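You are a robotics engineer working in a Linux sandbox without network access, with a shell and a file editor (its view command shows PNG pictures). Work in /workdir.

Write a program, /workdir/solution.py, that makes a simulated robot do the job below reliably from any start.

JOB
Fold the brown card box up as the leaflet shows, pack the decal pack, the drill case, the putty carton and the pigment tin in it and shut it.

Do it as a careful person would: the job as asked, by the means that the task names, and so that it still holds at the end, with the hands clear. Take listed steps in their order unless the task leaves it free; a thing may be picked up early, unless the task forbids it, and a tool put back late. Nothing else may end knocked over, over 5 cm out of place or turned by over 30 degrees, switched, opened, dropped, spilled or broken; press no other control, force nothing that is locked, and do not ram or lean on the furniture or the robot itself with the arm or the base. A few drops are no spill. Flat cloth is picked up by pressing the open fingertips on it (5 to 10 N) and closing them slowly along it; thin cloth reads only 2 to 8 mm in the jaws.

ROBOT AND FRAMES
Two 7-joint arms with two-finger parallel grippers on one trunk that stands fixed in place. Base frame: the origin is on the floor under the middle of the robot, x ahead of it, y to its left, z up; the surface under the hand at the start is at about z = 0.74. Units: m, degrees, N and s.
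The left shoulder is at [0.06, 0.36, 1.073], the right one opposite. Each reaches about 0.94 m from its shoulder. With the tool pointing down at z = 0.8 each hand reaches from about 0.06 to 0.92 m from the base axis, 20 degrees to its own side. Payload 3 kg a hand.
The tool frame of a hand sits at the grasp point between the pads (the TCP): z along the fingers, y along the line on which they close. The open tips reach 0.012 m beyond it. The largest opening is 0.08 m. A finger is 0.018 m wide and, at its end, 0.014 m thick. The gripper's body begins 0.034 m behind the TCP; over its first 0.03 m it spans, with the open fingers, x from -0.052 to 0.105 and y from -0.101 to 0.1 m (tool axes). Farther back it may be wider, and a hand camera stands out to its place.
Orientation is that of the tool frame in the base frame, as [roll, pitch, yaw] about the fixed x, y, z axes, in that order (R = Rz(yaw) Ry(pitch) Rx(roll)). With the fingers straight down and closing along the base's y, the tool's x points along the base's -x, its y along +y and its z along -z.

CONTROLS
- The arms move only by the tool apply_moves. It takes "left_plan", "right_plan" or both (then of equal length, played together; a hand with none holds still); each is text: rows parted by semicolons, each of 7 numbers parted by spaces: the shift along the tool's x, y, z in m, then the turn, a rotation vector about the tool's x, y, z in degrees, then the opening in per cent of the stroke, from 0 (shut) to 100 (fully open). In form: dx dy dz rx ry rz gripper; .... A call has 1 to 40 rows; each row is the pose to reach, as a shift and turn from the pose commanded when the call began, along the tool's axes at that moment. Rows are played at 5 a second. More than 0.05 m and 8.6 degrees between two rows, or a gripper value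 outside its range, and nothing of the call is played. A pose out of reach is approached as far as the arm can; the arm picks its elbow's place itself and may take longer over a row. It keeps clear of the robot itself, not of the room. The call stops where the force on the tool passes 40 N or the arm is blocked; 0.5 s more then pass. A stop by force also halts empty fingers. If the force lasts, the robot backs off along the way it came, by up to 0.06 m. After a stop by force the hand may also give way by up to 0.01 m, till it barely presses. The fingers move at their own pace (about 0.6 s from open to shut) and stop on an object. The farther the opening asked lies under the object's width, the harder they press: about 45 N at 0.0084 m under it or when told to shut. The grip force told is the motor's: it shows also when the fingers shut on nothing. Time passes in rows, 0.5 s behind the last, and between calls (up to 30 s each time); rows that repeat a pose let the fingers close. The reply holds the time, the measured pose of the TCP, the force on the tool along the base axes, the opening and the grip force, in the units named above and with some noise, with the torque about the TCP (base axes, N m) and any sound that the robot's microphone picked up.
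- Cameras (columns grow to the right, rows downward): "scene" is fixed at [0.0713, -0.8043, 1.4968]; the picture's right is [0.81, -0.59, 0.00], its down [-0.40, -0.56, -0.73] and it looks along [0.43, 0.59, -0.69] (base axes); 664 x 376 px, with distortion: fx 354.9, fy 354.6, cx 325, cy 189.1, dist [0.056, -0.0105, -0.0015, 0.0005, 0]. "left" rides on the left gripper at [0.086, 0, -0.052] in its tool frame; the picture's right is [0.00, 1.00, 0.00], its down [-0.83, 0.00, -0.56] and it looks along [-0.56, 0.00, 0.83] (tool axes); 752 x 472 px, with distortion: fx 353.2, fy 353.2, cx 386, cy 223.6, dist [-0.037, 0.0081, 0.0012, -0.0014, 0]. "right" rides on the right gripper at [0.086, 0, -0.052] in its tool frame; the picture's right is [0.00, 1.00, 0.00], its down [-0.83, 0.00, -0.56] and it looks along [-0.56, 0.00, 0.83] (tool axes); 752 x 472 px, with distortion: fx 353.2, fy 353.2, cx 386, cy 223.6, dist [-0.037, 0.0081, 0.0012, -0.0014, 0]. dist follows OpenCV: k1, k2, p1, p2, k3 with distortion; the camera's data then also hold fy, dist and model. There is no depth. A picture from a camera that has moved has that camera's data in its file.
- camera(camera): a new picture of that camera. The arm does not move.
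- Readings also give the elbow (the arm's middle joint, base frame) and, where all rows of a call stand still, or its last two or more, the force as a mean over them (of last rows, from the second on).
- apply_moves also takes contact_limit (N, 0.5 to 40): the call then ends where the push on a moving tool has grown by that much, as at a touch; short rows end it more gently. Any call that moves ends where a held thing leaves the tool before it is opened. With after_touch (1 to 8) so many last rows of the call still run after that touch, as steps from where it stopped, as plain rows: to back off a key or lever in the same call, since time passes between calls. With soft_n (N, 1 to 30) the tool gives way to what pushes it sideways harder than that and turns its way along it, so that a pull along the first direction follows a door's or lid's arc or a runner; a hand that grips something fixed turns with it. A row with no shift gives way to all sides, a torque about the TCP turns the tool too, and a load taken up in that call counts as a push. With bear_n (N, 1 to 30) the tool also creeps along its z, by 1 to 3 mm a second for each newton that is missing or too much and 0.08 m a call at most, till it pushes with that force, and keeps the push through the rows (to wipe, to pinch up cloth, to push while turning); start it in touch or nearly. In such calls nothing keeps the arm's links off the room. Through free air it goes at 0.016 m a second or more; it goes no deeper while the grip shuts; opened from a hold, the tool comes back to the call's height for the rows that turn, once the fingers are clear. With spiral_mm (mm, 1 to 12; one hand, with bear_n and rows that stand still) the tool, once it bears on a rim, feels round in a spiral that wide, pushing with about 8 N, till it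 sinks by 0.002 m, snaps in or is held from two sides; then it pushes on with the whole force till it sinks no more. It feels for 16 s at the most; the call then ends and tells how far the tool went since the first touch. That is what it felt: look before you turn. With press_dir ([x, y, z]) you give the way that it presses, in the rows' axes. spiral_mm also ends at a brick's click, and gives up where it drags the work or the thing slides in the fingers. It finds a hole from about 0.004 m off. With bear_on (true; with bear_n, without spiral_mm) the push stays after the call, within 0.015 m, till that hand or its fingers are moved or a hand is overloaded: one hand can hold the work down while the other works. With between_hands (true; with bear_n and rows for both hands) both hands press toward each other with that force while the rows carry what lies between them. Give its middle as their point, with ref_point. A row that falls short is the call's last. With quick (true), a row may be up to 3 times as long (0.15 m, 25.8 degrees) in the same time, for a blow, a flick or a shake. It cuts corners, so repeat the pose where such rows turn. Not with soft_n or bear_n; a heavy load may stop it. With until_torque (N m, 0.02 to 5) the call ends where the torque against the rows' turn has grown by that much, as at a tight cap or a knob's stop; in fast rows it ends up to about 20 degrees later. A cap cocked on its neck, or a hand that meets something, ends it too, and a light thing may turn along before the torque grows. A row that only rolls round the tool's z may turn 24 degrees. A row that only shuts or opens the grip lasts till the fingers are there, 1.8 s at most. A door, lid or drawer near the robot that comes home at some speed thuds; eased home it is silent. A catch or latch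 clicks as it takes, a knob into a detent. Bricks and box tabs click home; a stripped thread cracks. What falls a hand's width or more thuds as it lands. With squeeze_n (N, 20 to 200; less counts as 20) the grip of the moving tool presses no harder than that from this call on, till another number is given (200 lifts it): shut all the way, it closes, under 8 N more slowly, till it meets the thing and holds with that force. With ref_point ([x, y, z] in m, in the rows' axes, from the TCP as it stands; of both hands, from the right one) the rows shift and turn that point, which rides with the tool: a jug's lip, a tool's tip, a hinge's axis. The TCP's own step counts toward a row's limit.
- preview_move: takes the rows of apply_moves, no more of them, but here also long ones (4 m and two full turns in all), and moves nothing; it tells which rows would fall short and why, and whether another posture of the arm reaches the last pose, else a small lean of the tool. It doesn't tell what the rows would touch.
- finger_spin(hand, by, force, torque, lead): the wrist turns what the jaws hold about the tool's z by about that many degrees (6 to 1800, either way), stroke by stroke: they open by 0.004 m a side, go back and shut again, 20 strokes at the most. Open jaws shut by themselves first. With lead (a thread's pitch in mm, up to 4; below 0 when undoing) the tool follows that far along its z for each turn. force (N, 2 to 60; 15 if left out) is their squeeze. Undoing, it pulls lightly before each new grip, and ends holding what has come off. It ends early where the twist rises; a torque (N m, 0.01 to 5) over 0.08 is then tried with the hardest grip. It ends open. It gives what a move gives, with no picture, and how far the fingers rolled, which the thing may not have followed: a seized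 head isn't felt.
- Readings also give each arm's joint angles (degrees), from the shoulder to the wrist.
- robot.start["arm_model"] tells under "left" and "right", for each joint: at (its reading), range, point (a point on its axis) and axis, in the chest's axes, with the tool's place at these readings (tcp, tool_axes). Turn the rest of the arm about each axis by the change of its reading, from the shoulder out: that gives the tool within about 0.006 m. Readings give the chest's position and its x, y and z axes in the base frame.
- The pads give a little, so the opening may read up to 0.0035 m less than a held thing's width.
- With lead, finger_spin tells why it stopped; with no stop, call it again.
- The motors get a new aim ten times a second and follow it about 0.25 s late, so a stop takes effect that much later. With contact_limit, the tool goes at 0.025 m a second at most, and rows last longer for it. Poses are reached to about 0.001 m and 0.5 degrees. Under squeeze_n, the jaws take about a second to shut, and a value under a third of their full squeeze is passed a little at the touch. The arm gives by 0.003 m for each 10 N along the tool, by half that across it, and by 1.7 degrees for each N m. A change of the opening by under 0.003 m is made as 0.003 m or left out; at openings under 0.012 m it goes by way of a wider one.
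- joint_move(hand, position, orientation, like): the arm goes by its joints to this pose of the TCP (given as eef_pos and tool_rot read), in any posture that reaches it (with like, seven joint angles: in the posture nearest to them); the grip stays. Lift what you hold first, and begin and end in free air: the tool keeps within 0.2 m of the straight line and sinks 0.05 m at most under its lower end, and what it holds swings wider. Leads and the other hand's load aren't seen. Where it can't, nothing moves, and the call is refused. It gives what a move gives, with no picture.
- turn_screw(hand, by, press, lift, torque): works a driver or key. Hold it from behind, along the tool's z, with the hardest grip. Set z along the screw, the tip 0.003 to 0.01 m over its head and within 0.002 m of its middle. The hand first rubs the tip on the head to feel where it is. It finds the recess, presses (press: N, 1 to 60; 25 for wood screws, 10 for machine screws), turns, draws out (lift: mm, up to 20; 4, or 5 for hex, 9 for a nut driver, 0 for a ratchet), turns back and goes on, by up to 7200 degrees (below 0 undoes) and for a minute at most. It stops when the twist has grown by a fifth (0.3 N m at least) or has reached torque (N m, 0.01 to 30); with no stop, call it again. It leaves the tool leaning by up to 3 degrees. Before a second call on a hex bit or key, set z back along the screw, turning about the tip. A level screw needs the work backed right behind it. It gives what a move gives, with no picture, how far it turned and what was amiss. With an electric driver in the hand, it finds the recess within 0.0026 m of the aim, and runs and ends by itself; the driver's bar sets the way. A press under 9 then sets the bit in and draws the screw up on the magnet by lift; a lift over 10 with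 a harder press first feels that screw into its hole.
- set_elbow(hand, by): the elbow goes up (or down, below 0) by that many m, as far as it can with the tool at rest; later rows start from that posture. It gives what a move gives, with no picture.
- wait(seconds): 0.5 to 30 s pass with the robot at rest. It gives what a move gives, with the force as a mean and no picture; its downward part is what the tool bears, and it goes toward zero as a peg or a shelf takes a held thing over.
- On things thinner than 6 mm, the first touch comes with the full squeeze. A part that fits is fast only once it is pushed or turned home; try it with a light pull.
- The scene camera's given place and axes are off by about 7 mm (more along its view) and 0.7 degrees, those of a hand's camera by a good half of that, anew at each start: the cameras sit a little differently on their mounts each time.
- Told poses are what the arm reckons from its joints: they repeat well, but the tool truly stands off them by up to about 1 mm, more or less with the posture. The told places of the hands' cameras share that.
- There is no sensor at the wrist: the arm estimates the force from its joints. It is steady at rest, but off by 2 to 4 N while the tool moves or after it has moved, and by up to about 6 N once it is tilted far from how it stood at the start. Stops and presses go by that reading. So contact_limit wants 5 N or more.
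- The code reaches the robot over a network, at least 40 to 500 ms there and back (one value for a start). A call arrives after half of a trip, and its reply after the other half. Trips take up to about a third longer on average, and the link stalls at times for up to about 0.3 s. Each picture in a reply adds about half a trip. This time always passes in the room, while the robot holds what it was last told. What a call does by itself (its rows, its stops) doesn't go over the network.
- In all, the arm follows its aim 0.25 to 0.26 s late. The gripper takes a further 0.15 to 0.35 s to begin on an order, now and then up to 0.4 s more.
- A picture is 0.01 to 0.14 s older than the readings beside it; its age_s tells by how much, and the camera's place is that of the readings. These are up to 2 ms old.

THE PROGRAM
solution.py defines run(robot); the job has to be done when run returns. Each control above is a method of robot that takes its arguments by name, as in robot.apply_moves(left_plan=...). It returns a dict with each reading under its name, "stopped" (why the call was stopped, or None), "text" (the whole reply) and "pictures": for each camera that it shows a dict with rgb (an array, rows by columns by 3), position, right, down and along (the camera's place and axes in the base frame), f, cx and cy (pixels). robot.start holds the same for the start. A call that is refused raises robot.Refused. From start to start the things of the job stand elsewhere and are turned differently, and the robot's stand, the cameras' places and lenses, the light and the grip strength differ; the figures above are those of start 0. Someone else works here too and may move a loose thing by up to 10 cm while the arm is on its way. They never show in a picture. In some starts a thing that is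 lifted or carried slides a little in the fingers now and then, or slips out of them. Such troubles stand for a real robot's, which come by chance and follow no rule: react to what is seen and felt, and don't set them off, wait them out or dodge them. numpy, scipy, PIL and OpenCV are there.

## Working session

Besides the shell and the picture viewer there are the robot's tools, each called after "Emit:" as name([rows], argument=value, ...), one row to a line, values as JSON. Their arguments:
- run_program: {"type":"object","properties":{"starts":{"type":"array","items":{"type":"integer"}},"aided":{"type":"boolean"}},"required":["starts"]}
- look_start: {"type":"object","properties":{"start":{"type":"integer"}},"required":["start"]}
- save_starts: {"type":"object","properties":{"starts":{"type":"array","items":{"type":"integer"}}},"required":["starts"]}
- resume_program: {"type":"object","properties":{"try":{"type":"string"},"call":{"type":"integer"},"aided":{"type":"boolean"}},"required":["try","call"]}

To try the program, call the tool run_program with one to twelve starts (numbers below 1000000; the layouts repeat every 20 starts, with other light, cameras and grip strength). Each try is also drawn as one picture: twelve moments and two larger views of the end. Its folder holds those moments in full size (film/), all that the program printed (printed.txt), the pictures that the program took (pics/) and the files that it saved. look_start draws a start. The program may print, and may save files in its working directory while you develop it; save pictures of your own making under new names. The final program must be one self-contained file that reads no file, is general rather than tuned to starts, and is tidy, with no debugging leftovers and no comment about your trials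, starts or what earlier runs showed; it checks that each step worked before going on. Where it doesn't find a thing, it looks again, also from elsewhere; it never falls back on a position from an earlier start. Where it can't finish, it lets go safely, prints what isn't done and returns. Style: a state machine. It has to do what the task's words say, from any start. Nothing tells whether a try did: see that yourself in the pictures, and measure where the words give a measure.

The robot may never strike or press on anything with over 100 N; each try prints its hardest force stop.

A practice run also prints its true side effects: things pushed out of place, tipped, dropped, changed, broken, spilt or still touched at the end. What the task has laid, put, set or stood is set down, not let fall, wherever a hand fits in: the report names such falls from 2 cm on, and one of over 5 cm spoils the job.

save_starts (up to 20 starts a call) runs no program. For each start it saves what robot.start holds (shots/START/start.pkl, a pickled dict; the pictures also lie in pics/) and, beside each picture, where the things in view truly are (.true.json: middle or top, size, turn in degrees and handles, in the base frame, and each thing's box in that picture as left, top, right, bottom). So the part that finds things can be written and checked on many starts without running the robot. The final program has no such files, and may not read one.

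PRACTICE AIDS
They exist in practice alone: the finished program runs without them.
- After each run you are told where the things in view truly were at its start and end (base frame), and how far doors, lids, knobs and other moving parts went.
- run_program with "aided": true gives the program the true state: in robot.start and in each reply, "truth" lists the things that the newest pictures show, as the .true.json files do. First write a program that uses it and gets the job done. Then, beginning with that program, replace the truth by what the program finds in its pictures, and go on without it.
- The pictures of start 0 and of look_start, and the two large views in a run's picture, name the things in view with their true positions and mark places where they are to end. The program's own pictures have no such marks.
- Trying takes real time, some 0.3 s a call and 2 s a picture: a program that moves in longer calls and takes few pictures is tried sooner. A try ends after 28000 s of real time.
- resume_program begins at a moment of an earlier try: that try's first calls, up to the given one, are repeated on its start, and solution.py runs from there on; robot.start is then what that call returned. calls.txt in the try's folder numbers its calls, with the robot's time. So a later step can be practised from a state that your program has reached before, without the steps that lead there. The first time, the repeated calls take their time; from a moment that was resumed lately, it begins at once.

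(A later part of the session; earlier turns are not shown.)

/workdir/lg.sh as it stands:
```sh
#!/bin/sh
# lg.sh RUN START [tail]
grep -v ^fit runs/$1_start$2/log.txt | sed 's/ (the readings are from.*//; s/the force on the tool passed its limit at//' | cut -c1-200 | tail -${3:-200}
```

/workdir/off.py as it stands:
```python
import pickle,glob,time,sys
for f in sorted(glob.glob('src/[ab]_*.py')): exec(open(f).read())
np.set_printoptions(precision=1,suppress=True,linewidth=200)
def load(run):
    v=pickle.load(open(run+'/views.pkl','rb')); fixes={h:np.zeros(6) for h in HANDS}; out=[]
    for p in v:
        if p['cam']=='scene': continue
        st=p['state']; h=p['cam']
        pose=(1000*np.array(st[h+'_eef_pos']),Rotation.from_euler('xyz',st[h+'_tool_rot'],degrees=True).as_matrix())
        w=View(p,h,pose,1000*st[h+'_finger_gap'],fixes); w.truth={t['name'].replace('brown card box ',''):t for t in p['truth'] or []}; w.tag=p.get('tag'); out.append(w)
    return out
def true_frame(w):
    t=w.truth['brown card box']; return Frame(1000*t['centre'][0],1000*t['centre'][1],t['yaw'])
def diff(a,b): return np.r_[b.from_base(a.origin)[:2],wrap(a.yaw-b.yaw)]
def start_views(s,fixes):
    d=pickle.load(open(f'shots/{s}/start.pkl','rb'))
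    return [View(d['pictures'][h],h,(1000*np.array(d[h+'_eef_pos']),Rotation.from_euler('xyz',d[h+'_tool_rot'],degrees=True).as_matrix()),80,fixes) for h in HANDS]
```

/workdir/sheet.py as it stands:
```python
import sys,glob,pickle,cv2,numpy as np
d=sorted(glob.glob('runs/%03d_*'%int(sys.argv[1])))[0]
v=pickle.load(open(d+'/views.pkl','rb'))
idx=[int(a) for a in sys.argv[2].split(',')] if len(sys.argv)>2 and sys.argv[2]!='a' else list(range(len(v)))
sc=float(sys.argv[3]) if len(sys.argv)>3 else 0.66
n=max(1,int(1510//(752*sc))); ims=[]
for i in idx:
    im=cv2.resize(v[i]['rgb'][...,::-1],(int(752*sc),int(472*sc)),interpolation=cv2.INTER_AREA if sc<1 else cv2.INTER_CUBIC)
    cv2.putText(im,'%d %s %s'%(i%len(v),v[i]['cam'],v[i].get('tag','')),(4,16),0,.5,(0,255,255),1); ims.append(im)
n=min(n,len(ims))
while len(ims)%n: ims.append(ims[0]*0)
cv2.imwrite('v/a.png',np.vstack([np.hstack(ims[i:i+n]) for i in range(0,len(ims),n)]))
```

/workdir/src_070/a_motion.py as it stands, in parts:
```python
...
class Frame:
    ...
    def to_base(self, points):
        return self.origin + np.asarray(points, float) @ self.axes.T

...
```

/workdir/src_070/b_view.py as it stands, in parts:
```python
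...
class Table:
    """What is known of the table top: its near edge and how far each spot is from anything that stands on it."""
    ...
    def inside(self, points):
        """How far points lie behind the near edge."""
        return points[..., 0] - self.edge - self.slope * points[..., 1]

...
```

Emit:
run_program(starts=[20,21,23,33,38], aided=true)

```text
start 20: the program ran to its end; ended at 123 s after 76 calls; force stops 1, the hardest at 40 N; side effects: swap box inner is still touched; picture: runs/071_start20/film.png
truly, at the start (base frame, m): brown card box middle [0.416, -0.226, 0.741], turned 166.0 degrees; decal pack middle [0.406, 0.125, 0.756], turned -54.0 degrees; brown card box inside top [0.415, -0.227, 0.743], turned 166.0 degrees; drill case middle [0.383, 0.053, 0.756], turned -45.0 degrees; putty carton middle [0.464, 0.162, 0.757], turned -47.0 degrees; pigment tin middle [0.299, 0.068, 0.757], turned -50.0 degrees; brown card box left side middle [0.53, -0.255, 0.741], turned to -0.0 degrees (shut 90.0, open 0.0); folded blue t-shirt middle [0.687, 0.341, 0.771], turned -89.0 degrees; brown card box left front ear middle [0.554, -0.16, 0.741], turned to -0.0 degrees (shut 90.0, open 0.0); brown card box left back ear middle [0.506, -0.349, 0.741], turned to 0.0 degrees (shut 90.0, open 0.0); brown card box front wall middle [0.44, -0.13, 0.741], turned to -0.0 degrees (shut 90.0, open 0.0); brown card box back wall middle [0.392, -0.321, 0.741], turned to -0.0 degrees (shut 90.0, open 0.0); box leaflet middle [0.741, -0.312, 0.873], turned -81.0 degrees; brown card box wall top middle [0.447, -0.101, 0.741], turned to -0.0 degrees (shut 90.0, open 0.0); folded blue t-shirt middle [0.697, 0.345, 0.75], turned -91.0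 degrees; brown card box inner wall middle [0.454, -0.073, 0.741], turned to -0.0 degrees (shut 90.0, open 0.0)
truly, at the end (base frame, m): brown card box middle [0.381, -0.284, 0.742], turned 177.0 degrees; brown card box inside top [0.381, -0.286, 0.743], turned 177.0 degrees; drill case middle [0.383, 0.053, 0.756], turned -45.0 degrees; pigment tin middle [0.299, 0.068, 0.757], turned -50.0 degrees; brown card box inner wall middle [0.39, -0.127, 0.741], turned to 0.6 degrees (shut 90.0, open 0.0); brown card box wall top middle [0.389, -0.156, 0.741], turned to -0.6 degrees (shut 90.0, open 0.0); brown card box front wall middle [0.387, -0.186, 0.741], turned to -0.0 degrees (shut 90.0, open 0.0); brown card box left front ear middle [0.485, -0.193, 0.768], turned to -10.8 degrees (shut 90.0, open 0.0); brown card box right front ear middle [0.287, -0.182, 0.768], turned to -15.2 degrees (shut 90.0, open 0.0); brown card box right side middle [0.289, -0.279, 0.768], turned to 87.7 degrees (shut 90.0, open 0.0); brown card box left side middle [0.474, -0.29, 0.768], turned to 86.4 degrees (shut 90.0, open 0.0); brown card box left back ear middle [0.474, -0.387, 0.768], turned to -11.0 degrees (shut 90.0, open 0.0); brown card box back wall middle [0.375, -0.383, 0.742], turned to 0.0 degrees (shut 90.0, open 0.0); brown card box right back ear middle [0.275, -0.375, 0.768], turned to -15.3 degrees (shut 90.0, open 0.0); brown card box lid middle [0.369, -0.475, 0.742], turned to -0.0 degrees (shut 90.0, open 0.0); supplies board middle [0.394, 0.102, 0.744], turned -50.0 degrees
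truly, parts that move: brown card box left side turns from 90 (shut) to 0 (open) degrees: -0 at the start, -0 to 149 on the way, 86.4 at the end; brown card box left front ear turns from 90 (shut) to 0 (open) degrees: -0 at the start, -29.4 to 0.2 on the way, -10.8 at the end; brown card box left back ear turns from 90 (shut) to 0 (open) degrees: 0 at the start, -29.7 to 0.3 on the way, -11 at the end; brown card box front wall turns from 90 (shut) to 0 (open) degrees: -0 at the start, -0 to 0.1 on the way, -0 at the end; brown card box back wall turns from 90 (shut) to 0 (open) degrees: -0 at the start, -0.1 to 0.2 on the way, 0 at the end; brown card box wall top turns from 90 (shut) to 0 (open) degrees: -0 at the start, -0.6 to -0 on the way, -0.6 at the end; brown card box inner wall turns from 90 (shut) to 0 (open) degrees: -0 at the start, -0 to 0.6 on the way, 0.6 at the end; brown card box lid turns from 90 (shut) to 0 (open) degrees: 0 at the start, 0 to 0.1 on the way, -0 at the end
fold: a move ended early (out of reach)
back_off: a move ended early (stopped in row 6 (right hand): the force on the tool passed its limit at 40 N (the readings are from after the stop))
Not done: back ear, front ear, front wall, inner wall, wing, flap, back wall, decal pack, drill case, pigment tin, putty carton, lid

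start 21: the program ran to its end; ended at 115 s after 67 calls; force stops 0; side effects: swap box inner is still touched; picture: runs/071_start21/film.png
truly, at the start (base frame, m): brown card box middle [0.464, -0.259, 0.741], turned -153.0 degrees; decal pack middle [0.507, 0.065, 0.756], turned -101.0 degrees; brown card box inside top [0.465, -0.261, 0.743], turned -153.0 degrees; drill case middle [0.439, 0.033, 0.756], turned -92.0 degrees; putty carton middle [0.574, 0.047, 0.757], turned -94.0 degrees; pigment tin middle [0.392, 0.105, 0.757], turned -97.0 degrees; brown card box left back ear middle [0.613, -0.294, 0.741], turned to 0.0 degrees (shut 90.0, open 0.0); brown card box back wall middle [0.508, -0.347, 0.741], turned to -0.0 degrees (shut 90.0, open 0.0); brown card box left lid wing middle [0.646, -0.385, 0.741], turned to 0.0 degrees (shut 90.0, open 0.0); box leaflet middle [0.791, -0.256, 0.873], turned -83.0 degrees; brown card box lid middle [0.549, -0.43, 0.741], turned to 0.0 degrees (shut 90.0, open 0.0); brown card box left side middle [0.57, -0.206, 0.741], turned to -0.0 degrees (shut 90.0, open 0.0); brown card box lid flap middle [0.589, -0.509, 0.741], turned to 0.0 degrees (shut 90.0, open 0.0); brown card box right back ear middle [0.402, -0.399, 0.741], turned to 0.0 degrees (shut 90.0, open 0.0); brown card box right lid wing middle [0.455, -0.481, 0.741], turned to 0.0 degrees (shut 90.0, open 0.0); supplies board middle [0.482, 0.058, 0.744], turned -97.0 degrees
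truly, at the end (base frame, m): brown card box middle [0.44, -0.373, 0.742], turned -168.0 degrees; brown card box inside top [0.441, -0.375, 0.743], turned -168.0 degrees; putty carton middle [0.574, 0.047, 0.757], turned -94.0 degrees; brown card box inner wall middle [0.407, -0.219, 0.741], turned to 0.7 degrees (shut 90.0, open 0.0); brown card box wall top middle [0.413, -0.248, 0.741], turned to -0.6 degrees (shut 90.0, open 0.0); brown card box front wall middle [0.42, -0.277, 0.741], turned to -0.0 degrees (shut 90.0, open 0.0); brown card box left front ear middle [0.516, -0.257, 0.768], turned to -10.9 degrees (shut 90.0, open 0.0); brown card box right front ear middle [0.323, -0.299, 0.768], turned to -12.1 degrees (shut 90.0, open 0.0); brown card box left side middle [0.531, -0.353, 0.768], turned to 86.6 degrees (shut 90.0, open 0.0); brown card box right side middle [0.349, -0.392, 0.768], turned to 87.0 degrees (shut 90.0, open 0.0); brown card box left back ear middle [0.557, -0.447, 0.768], turned to -11.1 degrees (shut 90.0, open 0.0); brown card box back wall middle [0.461, -0.469, 0.742], turned to -0.0 degrees (shut 90.0, open 0.0); brown card box right back ear middle [0.364, -0.488, 0.768], turned to -12.4 degrees (shut 90.0, open 0.0); brown card box lid middle [0.48, -0.56, 0.742], turned to 0.0 degrees (shut 90.0, open 0.0); brown card box left lid wing middle [0.585, -0.541, 0.742], turned to 0.3 degrees (shut 90.0, open 0.0); brown card box right lid wing middle [0.376, -0.585, 0.742], turned to 0.2 degrees (shut 90.0, open 0.0)
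truly, parts that move: brown card box left back ear turns from 90 (shut) to 0 (open) degrees: 0 at the start, -29.4 to 0.2 on the way, -11.1 at the end; brown card box back wall turns from 90 (shut) to 0 (open) degrees: -0 at the start, -0.1 to 0.2 on the way, -0 at the end; brown card box left lid wing turns from 90 (shut) to 0 (open) degrees: 0 at the start, 0 to 0.3 on the way, 0.3 at the end; brown card box lid turns from 90 (shut) to 0 (open) degrees: 0 at the start, 0 to 0.1 on the way, 0 at the end; brown card box left side turns from 90 (shut) to 0 (open) degrees: -0 at the start, -0 to 148.9 on the way, 86.6 at the end; brown card box lid flap turns from 90 (shut) to 0 (open) degrees: 0 at the start, 0 to 0 on the way, 0 at the end; brown card box right back ear turns from 90 (shut) to 0 (open) degrees: 0 at the start, -31.7 to 0.1 on the way, -12.4 at the end; brown card box right lid wing turns from 90 (shut) to 0 (open) degrees: 0 at the start, 0 to 0.2 on the way, 0.2 at the end
Not done: back ear, front ear, front wall, inner wall, wing, flap, back wall, decal pack, drill case, pigment tin, putty carton, lid

start 23: the program ran to its end; ended at 174 s after 79 calls; force stops 0; side effects: swap box inner is still touched; picture: runs/071_start23/film.png
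truly, at the start (base frame, m): brown card box middle [0.437, -0.297, 0.741], turned -8.0 degrees; decal pack middle [0.392, 0.14, 0.756], turned 168.0 degrees; brown card box inside top [0.437, -0.295, 0.743], turned -8.0 degrees; drill case middle [0.362, 0.209, 0.756], turned 177.0 degrees; putty carton middle [0.373, 0.074, 0.757], turned 175.0 degrees; pigment tin middle [0.434, 0.254, 0.757], turned 172.0 degrees; supplies board middle [0.386, 0.165, 0.744], turned 172.0 degrees; box leaflet middle [0.8, -0.192, 0.873], turned -82.0 degrees; brown card box right back ear middle [0.568, -0.218, 0.741], turned to 0.0 degrees (shut 90.0, open 0.0); brown card box right side middle [0.553, -0.314, 0.741], turned to -0.0 degrees (shut 90.0, open 0.0); folded blue t-shirt middle [0.687, 0.341, 0.771], turned -89.0 degrees; brown card box right front ear middle [0.539, -0.411, 0.741], turned to -0.0 degrees (shut 90.0, open 0.0); brown card box right lid wing middle [0.571, -0.121, 0.741], turned to 0.0 degrees (shut 90.0, open 0.0); brown card box lid flap middle [0.478, -0.02, 0.741], turned to 0.0 degrees (shut 90.0, open 0.0); brown card box back wall middle [0.451, -0.2, 0.741], turned to -0.0 degrees (shut 90.0, open 0.0); folded blue t-shirt middle [0.697, 0.345, 0.75], turned -91.0 degrees
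truly, at the end (base frame, m): brown card box middle [0.46, -0.366, 0.742], turned -174.0 degrees; brown card box inside top [0.461, -0.368, 0.743], turned -174.0 degrees; putty carton middle [0.373, 0.074, 0.757], turned 175.0 degrees; brown card box inner wall middle [0.444, -0.21, 0.741], turned to 0.7 degrees (shut 90.0, open 0.0); brown card box wall top middle [0.447, -0.239, 0.741], turned to -0.6 degrees (shut 90.0, open 0.0); brown card box front wall middle [0.45, -0.269, 0.741], turned to -0.0 degrees (shut 90.0, open 0.0); brown card box right front ear middle [0.352, -0.28, 0.768], turned to -11.5 degrees (shut 90.0, open 0.0); brown card box left front ear middle [0.549, -0.26, 0.768], turned to -13.4 degrees (shut 90.0, open 0.0); brown card box left side middle [0.552, -0.357, 0.768], turned to 87.8 degrees (shut 90.0, open 0.0); brown card box right side middle [0.368, -0.376, 0.768], turned to 87.1 degrees (shut 90.0, open 0.0); brown card box left back ear middle [0.569, -0.453, 0.768], turned to -13.5 degrees (shut 90.0, open 0.0); brown card box back wall middle [0.47, -0.464, 0.742], turned to 0.0 degrees (shut 90.0, open 0.0); brown card box right back ear middle [0.372, -0.473, 0.768], turned to -11.7 degrees (shut 90.0, open 0.0); brown card box lid middle [0.48, -0.557, 0.742], turned to -0.0 degrees (shut 90.0, open 0.0); brown card box left lid wing middle [0.587, -0.549, 0.742], turned to 0.3 degrees (shut 90.0, open 0.0); brown card box right lid wing middle [0.374, -0.571, 0.742], turned to 0.2 degrees (shut 90.0, open 0.0)
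truly, parts that move: brown card box right back ear turns from 90 (shut) to 0 (open) degrees: 0 at the start, -29.7 to 0.1 on the way, -11.7 at the end; brown card box right side turns from 90 (shut) to 0 (open) degrees: -0 at the start, -0 to 148.9 on the way, 87.1 at the end; brown card box right front ear turns from 90 (shut) to 0 (open) degrees: -0 at the start, -29.3 to -0 on the way, -11.5 at the end; brown card box right lid wing turns from 90 (shut) to 0 (open) degrees: 0 at the start, 0 to 0.2 on the way, 0.2 at the end; brown card box lid flap turns from 90 (shut) to 0 (open) degrees: 0 at the start, 0 to 0 on the way, 0 at the end; brown card box back wall turns from 90 (shut) to 0 (open) degrees: -0 at the start, -0.7 to 0.2 on the way, 0 at the end; brown card box lid turns from 90 (shut) to 0 (open) degrees: 0 at the start, -0.2 to 0.2 on the way, -0 at the end; brown card box left lid wing turns from 90 (shut) to 0 (open) degrees: 0 at the start, 0 to 0.3 on the way, 0.3 at the end
place: a move ended early (out of reach)
Not done: back ear, front ear, front wall, inner wall, wing, flap, back wall, decal pack, drill case, pigment tin, putty carton, lid

start 33: the program ran to its end; ended at 199 s after 96 calls; force stops 3, the hardest at 40 N; side effects: swap box inner is still touched; picture: runs/071_start33/film.png
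truly, at the start (base frame, m): brown card box middle [0.528, -0.108, 0.741], turned -176.0 degrees; decal pack middle [0.511, 0.215, 0.756], turned -90.0 degrees; brown card box inside top [0.528, -0.11, 0.743], turned -176.0 degrees; drill case middle [0.451, 0.171, 0.756], turned -81.0 degrees; putty carton middle [0.58, 0.21, 0.757], turned -83.0 degrees; pigment tin middle [0.391, 0.232, 0.757], turned -86.0 degrees; box leaflet middle [0.838, -0.03, 0.873], turned -86.0 degrees; brown card box left back ear middle [0.653, -0.196, 0.741], turned to 0.0 degrees (shut 90.0, open 0.0); brown card box left side middle [0.646, -0.099, 0.741], turned to -0.0 degrees (shut 90.0, open 0.0); brown card box left lid wing middle [0.65, -0.293, 0.741], turned to 0.0 degrees (shut 90.0, open 0.0); brown card box left front ear middle [0.638, -0.001, 0.741], turned to -0.0 degrees (shut 90.0, open 0.0); brown card box back wall middle [0.536, -0.206, 0.741], turned to -0.0 degrees (shut 90.0, open 0.0); brown card box lid middle [0.543, -0.299, 0.741], turned to 0.0 degrees (shut 90.0, open 0.0); brown card box front wall middle [0.52, -0.01, 0.741], turned to -0.0 degrees (shut 90.0, open 0.0); supplies board middle [0.488, 0.204, 0.744], turned -86.0 degrees; brown card box wall top middle [0.518, 0.02, 0.741], turned to -0.0 degrees (shut 90.0, open 0.0)
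truly, at the end (base frame, m): brown card box middle [0.487, -0.124, 0.742], turned 180.0 degrees; decal pack middle [0.511, 0.215, 0.756], turned -90.0 degrees; brown card box inside top [0.487, -0.126, 0.743], turned 180.0 degrees; drill case middle [0.451, 0.171, 0.756], turned -81.0 degrees; putty carton middle [0.58, 0.21, 0.757], turned -83.0 degrees; pigment tin middle [0.391, 0.232, 0.757], turned -86.0 degrees; brown card box inner wall middle [0.487, 0.033, 0.741], turned to 0.8 degrees (shut 90.0, open 0.0); brown card box wall top middle [0.487, 0.004, 0.741], turned to -0.7 degrees (shut 90.0, open 0.0); brown card box front wall middle [0.487, -0.026, 0.741], turned to -0.0 degrees (shut 90.0, open 0.0); brown card box left front ear middle [0.586, -0.028, 0.768], turned to -11.8 degrees (shut 90.0, open 0.0); brown card box right front ear middle [0.386, -0.028, 0.768], turned to -18.9 degrees (shut 90.0, open 0.0); brown card box left side middle [0.58, -0.125, 0.768], turned to 87.6 degrees (shut 90.0, open 0.0); brown card box right side middle [0.395, -0.124, 0.768], turned to 89.3 degrees (shut 90.0, open 0.0); supplies board middle [0.488, 0.204, 0.744], turned -86.0 degrees; brown card box left back ear middle [0.586, -0.222, 0.768], turned to -12.0 degrees (shut 90.0, open 0.0); brown card box back wall middle [0.487, -0.223, 0.742], turned to 0.0 degrees (shut 90.0, open 0.0)
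truly, parts that move: brown card box left back ear turns from 90 (shut) to 0 (open) degrees: 0 at the start, -29.9 to 0.1 on the way, -12 at the end; brown card box left side turns from 90 (shut) to 0 (open) degrees: -0 at the start, -0 to 149 on the way, 87.6 at the end; brown card box left lid wing turns from 90 (shut) to 0 (open) degrees: 0 at the start, 0 to 0.1 on the way, 0.1 at the end; brown card box left front ear turns from 90 (shut) to 0 (open) degrees: -0 at the start, -29.5 to 0.1 on the way, -11.8 at the end; brown card box back wall turns from 90 (shut) to 0 (open) degrees: -0 at the start, -0.1 to 0.1 on the way, 0 at the end; brown card box lid turns from 90 (shut) to 0 (open) degrees: 0 at the start, 0 to 0.1 on the way, 0.1 at the end; brown card box front wall turns from 90 (shut) to 0 (open) degrees: -0 at the start, -0.1 to 0.1 on the way, -0 at the end; brown card box wall top turns from 90 (shut) to 0 (open) degrees: -0 at the start, -0.7 to -0 on the way, -0.7 at the end
fold: a move ended early (stopped in row 4 (right hand): the force on the tool passed its limit at 40 N (the readings are from after the stop))
fold: a move ended early (stopped in row 5 (right hand): the force on the tool passed its limit at 40 N (the readings are from after the stop))
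back_off: a move ended early (stopped in row 1 (right hand): the force on the tool passed its limit at 40 N (the readings are from after the stop))
Not done: back ear, front ear, front wall, inner wall, wing, flap, back wall, decal pack, drill case, pigment tin, putty carton, lid

start 38: the program ran to its end; ended at 159 s after 89 calls; force stops 1, the hardest at 40 N; side effects: none; picture: runs/071_start38/film.png
truly, at the start (base frame, m): brown card box middle [0.689, -0.217, 0.741], turned 145.0 degrees; decal pack middle [0.635, 0.142, 0.756], turned 171.0 degrees; brown card box inside top [0.688, -0.218, 0.743], turned 145.0 degrees; drill case middle [0.6, 0.209, 0.756], turned -180.0 degrees; putty carton middle [0.619, 0.075, 0.757], turned 178.0 degrees; pigment tin middle [0.67, 0.259, 0.757], turned 175.0 degrees; supplies board middle [0.627, 0.167, 0.744], turned 175.0 degrees; brown card box right back ear middle [0.537, -0.229, 0.741], turned to 0.0 degrees (shut 90.0, open 0.0); brown card box right side middle [0.593, -0.149, 0.741], turned to 0.0 degrees (shut 90.0, open 0.0); brown card box back wall middle [0.633, -0.297, 0.741], turned to -0.0 degrees (shut 90.0, open 0.0); brown card box right lid wing middle [0.49, -0.314, 0.741], turned to 0.0 degrees (shut 90.0, open 0.0); brown card box right front ear middle [0.649, -0.069, 0.741], turned to -0.0 degrees (shut 90.0, open 0.0); brown card box lid middle [0.579, -0.373, 0.741], turned to -0.0 degrees (shut 90.0, open 0.0); brown card box front wall middle [0.746, -0.137, 0.741], turned to -0.0 degrees (shut 90.0, open 0.0); brown card box wall top middle [0.763, -0.112, 0.741], turned to -0.0 degrees (shut 90.0, open 0.0); brown card box left back ear middle [0.73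, -0.365, 0.741], turned to 0.0 degrees (shut 90.0, open 0.0)
truly, at the end (base frame, m): brown card box middle [0.652, -0.249, 0.741], turned 139.0 degrees; decal pack middle [0.635, 0.142, 0.756], turned 171.0 degrees; brown card box inside top [0.651, -0.25, 0.743], turned 139.0 degrees; drill case middle [0.6, 0.209, 0.756], turned -180.0 degrees; putty carton middle [0.619, 0.075, 0.757], turned 178.0 degrees; pigment tin middle [0.67, 0.259, 0.757], turned 175.0 degrees; brown card box lid middle [0.528, -0.394, 0.742], turned to -0.0 degrees (shut 90.0, open 0.0); brown card box back wall middle [0.588, -0.323, 0.742], turned to 0.0 degrees (shut 90.0, open 0.0); brown card box lid flap middle [0.47, -0.461, 0.741], turned to 0.0 degrees (shut 90.0, open 0.0); brown card box right front ear middle [0.627, -0.098, 0.742], turned to 0.5 degrees (shut 90.0, open 0.0); brown card box left lid wing middle [0.606, -0.466, 0.742], turned to 0.1 degrees (shut 90.0, open 0.0); brown card box wall top middle [0.736, -0.152, 0.742], turned to 0.0 degrees (shut 90.0, open 0.0); brown card box front wall middle [0.717, -0.175, 0.742], turned to 0.1 degrees (shut 90.0, open 0.0); brown card box right lid wing middle [0.444, -0.326, 0.742], turned to 0.0 degrees (shut 90.0, open 0.0); brown card box inner wall middle [0.755, -0.13, 0.742], turned to 0.0 degrees (shut 90.0, open 0.0); brown card box left back ear middle [0.678, -0.4, 0.742], turned to 0.2 degrees (shut 90.0, open 0.0)
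truly, parts that move: brown card box right back ear turns from 90 (shut) to 0 (open) degrees: 0 at the start, 0 to 0.9 on the way, 0.9 at the end; brown card box right side turns from 90 (shut) to 0 (open) degrees: 0 at the start, 0 to 1.5 on the way, 0.6 at the end; brown card box back wall turns from 90 (shut) to 0 (open) degrees: -0 at the start, -0 to 0.2 on the way, 0 at the end; brown card box right lid wing turns from 90 (shut) to 0 (open) degrees: 0 at the start, 0 to 0 on the way, 0 at the end; brown card box right front ear turns from 90 (shut) to 0 (open) degrees: -0 at the start, -0 to 0.5 on the way, 0.5 at the end; brown card box lid turns from 90 (shut) to 0 (open) degrees: -0 at the start, -0.2 to -0 on the way, -0 at the end; brown card box front wall turns from 90 (shut) to 0 (open) degrees: -0 at the start, -0 to 0.3 on the way, 0.1 at the end; brown card box wall top turns from 90 (shut) to 0 (open) degrees: -0 at the start, -0 to -0 on the way, 0 at the end
fold: a move ended early (stopped in row 5 (left hand): the force on the tool passed its limit at 40 N (the readings are from after the stop))
fold: the fingers came down on something
fold: the fingers came down on something
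fold: the fingers came down on something
fold: the fingers came down on something
fold: the fingers came down on something
Not done: side crease, side wall, back ear, front ear, front wall, inner wall, wing, flap, back wall, decal pack, drill case, pigment tin, putty carton, lid
```

```bash
cd /workdir && for s in 20 21 23 33 38; do echo "-- $s"; ./lg.sh 071 $s 400 | grep -E " (lag|pushed|up|rest|trouble)|>>|!!" | sed 's/out of reach, approached as far as the arm can//; s/the commanded pose.*//' | cut -c1-150 | head -19; done
```

```text
-- 20
   >> 11 ['left hand : row 1 (row 1: the arm would meet the other arm; short by 0.031 m and 2.0']
!! a move ended early (out of reach)
#11 17s trouble l[74 -109 186] g45 F[-1 -1 0]
   >> 12 ['stopped in row 6 (right hand):  40 N
!! a move ended early (stopped in row 6 (right hand):  40 N
#12 19s trouble l[73 -108 185] g0 F[-1 -1 1] r[23 51 6] g80 F[0 -2 1] | box [3.2 0.3 -0. ] 
#23 34s lag -1.1 table 0.7 l[166 -53 1] g0 F[0 -2 8]
#24 36s pushed l[157 -53 2] g0 F[10 -2 2]
#25 38s up l[140 -53 38] g0 F[11 -5 7] S+=44 | box [-1.3 1.7 -0.8] 
#26 39s rest l[170 -53 90] g0 F[0 0 1] S+=17
#57 92s lag 0.6 table 0.2 l[-22 -50 7] g80 F[-6 4 30] r[-166 52 0] g0 F[3 0 10]
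#58 94s pushed r[-155 53 1] g0 F[-9 0 -1] | box [1.3 -0.9 -0.3] 
#59 96s up r[-140 53 38] g0 F[-11 0 3] S-=44
#60 97s rest r[-168 52 90] g0 F[-1 0 -1] S-=17
-- 21
#12 21s lag 0.1 table -0.5 l[166 -51 0] g0 F[-2 -3 6]
#13 23s pushed l[158 -51 0] g0 F[9 0 1] | box [1. 1.8 -0.1] 
#14 25s up l[141 -52 38] g0 F[10 -3 4] S+=46
#15 26s rest l[169 -52 91] g0 F[1 -1 -2] S+=18
   >> 16 ['left hand : row 4 (row 4: the arm would meet the other arm; short by 0.02 m and 1.0 ']
#47 82s lag 0.7 table 0.1 r[-167 52 0] g0 F[5 1 11]
#48 84s pushed l[-22 -51 5] g80 F[0 4 30] r[-156 52 0] g0 F[-6 3 0] | box [0.9 -1.2 -0.4] 
#49 86s up r[-139 53 38] g0 F[-8 2 5] S-=44
#50 87s rest r[-169 52 91] g0 F[1 0 2] S-=18
-- 23
#13 25s lag 0.4 table 0.3 r[166 -51 0] g0 F[-2 0 9]
#14 27s pushed r[156 -52 2] g0 F[9 0 1]
#15 29s up l[20 50 6] g80 F[-1 -3 30] r[139 -52 38] g0 F[8 -1 2] S+=45 | box [-2. 1.1 -0.4] 
#16 31s rest r[169 -52 91] g0 F[0 0 -1] S+=18
   >> 37 ['right hand : row 3 (row 3: joint 7 at its end (1 is at the shoulder); short by 0.003']
!! a move ended early (out of reach)
#37 79s trouble r[96 3 31] g3 F[1 -1 0] | box [5.3 -1.2 5.3] 1
   >> 38 ['right hand : row 6 (row 6: joint 7 at its end (1 is at the shoulder); short by 0.006']
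   >> 39 ['right hand : row 7 (row 7: joint 7 at its end (1 is at the shoulder); short by 0.019']
   >> 40 ['right hand : row 1 (row 1: joint 7 at its end (1 is at the shoulder); short by 0.011']
#59 136s lag 1.0 table 0.0 r[-167 52 0] g0 F[2 0 10]
#60 138s pushed l[-21 -50 7] g80 F[-2 5 31] r[-156 53 1] g0 F[-7 1 1] | box [0.9 -1.1 -0.1] 
#61 141s up r[-140 53 37] g0 F[-10 2 4] S-=44 | box [2.2 -1.3 -0.7] 
#62 142s rest r[-170 52 90] g0 F[0 1 0] S-=17
-- 33
#13 27s lag 0.6 table 0.3 r[167 52 0] g0 F[4 1 12]
   >> 14 ['stopped in row 4 (right hand):  40 N
!! a move ended early (stopped in row 4 (right hand):  40 N
#14 29s trouble l[22 -49 7] g80 F[0 -1 1] r[164 53 0] g0 F[2 -1 0] | box [1.2 -0.6 0.1] 
   >> 28 ['stopped in row 5 (right hand):  40 N
!! a move ended early (stopped in row 5 (right hand):  40 N
#28 58s trouble l[23 -49 7] g80 F[0 -2 1] r[165 52 1] g4 F[0 -1 1]
   >> 29 ['stopped in row 1 (right hand):  40 N
!! a move ended early (stopped in row 1 (right hand):  40 N
#29 60s trouble r[165 52 1] g15 F[1 -1 0] | box [-1.9 -1.8 0.9] 
#42 87s lag -0.3 table 0.2 r[166 51 0] g0 F[1 1 10]
#43 90s pushed r[156 52 1] g0 F[11 1 3]
#44 92s up l[22 -51 6] g80 F[-4 2 27] r[140 53 36] g0 F[15 2 6] S+=42 | box [-2. -1.8 1.4] 
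#45 94s rest r[170 51 90] g0 F[-1 -1 -3] S+=16
#76 158s lag 0.6 table 0.3 r[-167 51 0] g0 F[4 0 8]
#77 160s pushed r[-157 52 2] g0 F[-8 0 -2]
#78 163s up r[-139 52 39] g0 F[-8 1 2] S-=46 | box [1.6 -1. -0.4] 
#79 165s rest r[-170 52 91] g0 F[0 0 -2] S-=19
-- 38
   >> 13 ['stopped in row 5 (left hand):  40 N
!! a move ended early (stopped in row 5 (left hand):  40 N
#13 23s trouble l[165 -51 2] g0 F[-1 -1 0] r[22 59 7] g80 F[0 1 5]
#27 47s lag 0.5 table 4.2 l[162 -52 4] g9 F[-6 0 7]
!! the fingers came down on something
#27 47s trouble
#41 72s lag 0.4 table 3.5 l[160 -53 4] g21 F[-9 -1 10]
!! the fingers came down on something
#41 72s trouble
#55 97s lag 0.6 table 3.9 l[161 -53 4] g10 F[-7 -1 9]
!! the fingers came down on something
#55 97s trouble
#68 121s lag 1.1 table 4.0 l[163 -52 4] g17 F[-5 0 8]
!! the fingers came down on something
#68 121s trouble
#82 146s lag 1.0 table 3.7 l[161 -53 4] g9 F[-7 0 11]
!! the fingers came down on something
#82 146s trouble
```

```bash
cd /workdir && python - <<'E'
import pickle,numpy as np
from off import *
for run,rng in (('071_start20',range(4,12)),('070_start21',range(26,50))):
    v=pickle.load(open('runs/%s/views.pkl'%run,'rb')); last=None
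    for i in rng:
        st=v[i]['state']; q=np.int32(st['right_joint angles']),np.int32(st['left_joint angles'])
        if last is not None and (q[0]==last).all(): continue
        last=q[0]; R=Rotation.from_euler('xyz',st['right_tool_rot'],degrees=True).as_matrix(); w=1000*np.array(st['right_eef_pos'])-210*R[:,2]
        print(run[-2:],v[i]['tag'][:22],'R',q[0],'L',q[1],'wrist',np.int32(w),int(np.hypot(w[0]-60,w[1]+360)))
vs=load('runs/071_start33'); b=true_frame(vs[3]); T=Table(vs[:4],b); print(T.inside(b.to_base([(160,52,0)])))
E
```

```text
20 5 find_box [('side cre R [  3 -28 -18 171  -1  35 -87] L [ 28  15  30 119 -17  53 -35] wrist [ 357 -439 1131] 308
20 10 hold [('side crease R [  58   22  -38  156  104   32 -154] L [ 28  16  30 118 -17  53 -35] wrist [ 362 -351  951] 302
20 16 find_box [('side cr R [ -8 -25  -4 170  10  35 -96] L [ 28  16  30 118 -17  54 -35] wrist [ 364 -442 1129] 315
20 21 hold [('side crease R [  29   17  -11  155  103   22 -159] L [ 28  16  30 118 -17  53 -35] wrist [ 360 -351  951] 300
20 28 find_box [('side cr R [ -8 -26  -4 171  10  35 -96] L [ 28  16  30 119 -17  53 -34] wrist [ 359 -441 1130] 310
21 205 hold [('front ear' R [  20    4  -38  138   14   42 -127] L [ 42  43  23  74 -19  72 -12] wrist [ 520 -524 1129] 489
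21 209 hold [('front ear' R [   7   31  -24  131   48   36 -156] L [ 42  43  23  75 -19  72 -12] wrist [ 522 -554  959] 501
21 224 find_box [('front  R [  16    3  -34  139   13   42 -127] L [ 41  46  22  69 -19  75 -16] wrist [ 516 -522 1130] 484
21 232 find_box [('front  R [  35   -2  -48  144    8   40 -118] L [ 34  36  24  88 -19  66 -16] wrist [ 505 -468 1130] 458
21 237 hold [('front wall R [  23   31  -32  135   58   36 -158] L [ 35  35  24  88 -19  67 -15] wrist [ 507 -499  959] 469
21 248 find_box [('front  R [  37   -2  -49  145    8   39 -117] L [ 37  35  21  88 -17  66 -16] wrist [ 502 -468 1129] 455
21 253 hold [('front wall R [  20   32  -32  133   56   37 -159] L [ 40  40  21  79 -17  70 -16] wrist [ 514 -525  960] 483
21 264 fold [('front wall R [  19   32  -32  133   56   37 -159] L [ 40  39  20  80 -16  69 -17] wrist [ 514 -526  960] 484
21 271 find_box [('inner  R [  47   -3  -60  144    6   39 -116] L [ 37  35  21  88 -17  66 -17] wrist [ 504 -466 1130] 457
21 276 hold [('inner wall R [  29   33  -38  135   62   39 -160] L [ 37  35  21  88 -17  66 -16] wrist [ 510 -499  959] 471
21 283 fold [('inner wall R [  28   33  -38  135   62   39 -160] L [ 36  35  22  88 -17  66 -16] wrist [ 509 -499  959] 470
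21 287 grip [('wing', 1)] R [  -6    1   -9  144  -12   31 -104] L [48 44  5 97 -7 38 67] wrist [ 505 -467 1119] 458
21 295 fold [('wing', 1)] R [  -5    1  -10  145  -14   30 -103] L [48 44  6 96 -6 39 67] wrist [ 504 -464 1119] 456
21 302 fold [('wing', -1) R [  -6    1   -8  144  -13   31 -103] L [48 44  5 96 -6 39 67] wrist [ 505 -466 1120] 458
21 308 fold [('flap', 0)] R [   3    1  -19  144  -12   31 -104] L [48 44  5 96 -6 39 67] wrist [ 506 -467 1119] 459
21 318 find_box [('back w R [-15  34 -25 103  40  87 -69] L [ 38  37  21  85 -17  67 -16] wrist [ 554 -751 1023] 630
21 321 pick [('decal pack R [ 17  17  -7  73   8 122  12] L [ 13  20   4  68   9 123  20] wrist [ 678 -228 1382] 632
[82.]
```

```bash
cd /workdir && sed -i "s#d=sorted(glob.glob('runs/%03d_\*'%int(sys.argv\[1\])))\[0\]#d=sorted(glob.glob('runs/%s*'%sys.argv[1]))[0]#" sheet.py && python sheet.py 071_start33 3,6 1 && ./lg.sh 071 33 400 | sed -n 1,14p | cut -c1-150; grep -n "" runs/071_start33/calls.txt | sed -n 12,16p | cut -c1-700
```

```text
#3 3s blank 0.97 l[-49 -272 460] g80 F[1 -1 0] r[-19 127 460] g80 F[-1 -1 1] | box [-1.2 3.4 -0.4] 
#6 12s seen l[2 -192 171] g80 F[1 -2 0] r[72 107 191] g80 F[0 -1 0] | box [0.7 0.7 -0. ] 
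#11 22s seen l[21 -49 6] g80 F[-5 4 30] r[69 110 190] g80 F[1 -1 0]
== fold [('side crease', 1)]
#13 27s lag 0.6 table 0.3 r[167 52 0] g0 F[4 1 12]
   >> 14 ['stopped in row 4 (right hand):  40 N
!! a move ended early (stopped in row 4 (right hand):  40 N
#14 29s trouble l[22 -49 7] g80 F[0 -1 1] r[164 53 0] g0 F[2 -1 0] | box [1.2 -0.6 0.1] 
== back_off [('side crease', 1)]
#21 43s find_box l[0 -190 170] g80 F[0 0 0] r[70 111 190] g80 F[2 -1 0] | box [-1.7 -1.4 0.7] 
#26 53s hold l[22 -49 6] g80 F[-4 4 30] r[70 109 191] g80 F[1 0 0]
== fold [('side crease', 1)]
   >> 28 ['stopped in row 5 (right hand):  40 N
!! a move ended early (stopped in row 5 (right hand):  40 N
12:12 25.2 s apply_moves
13:13 27.2 s apply_moves
14:14 29.0 s apply_moves
15:15 32.2 s apply_moves
16:16 35.1 s apply_moves
```

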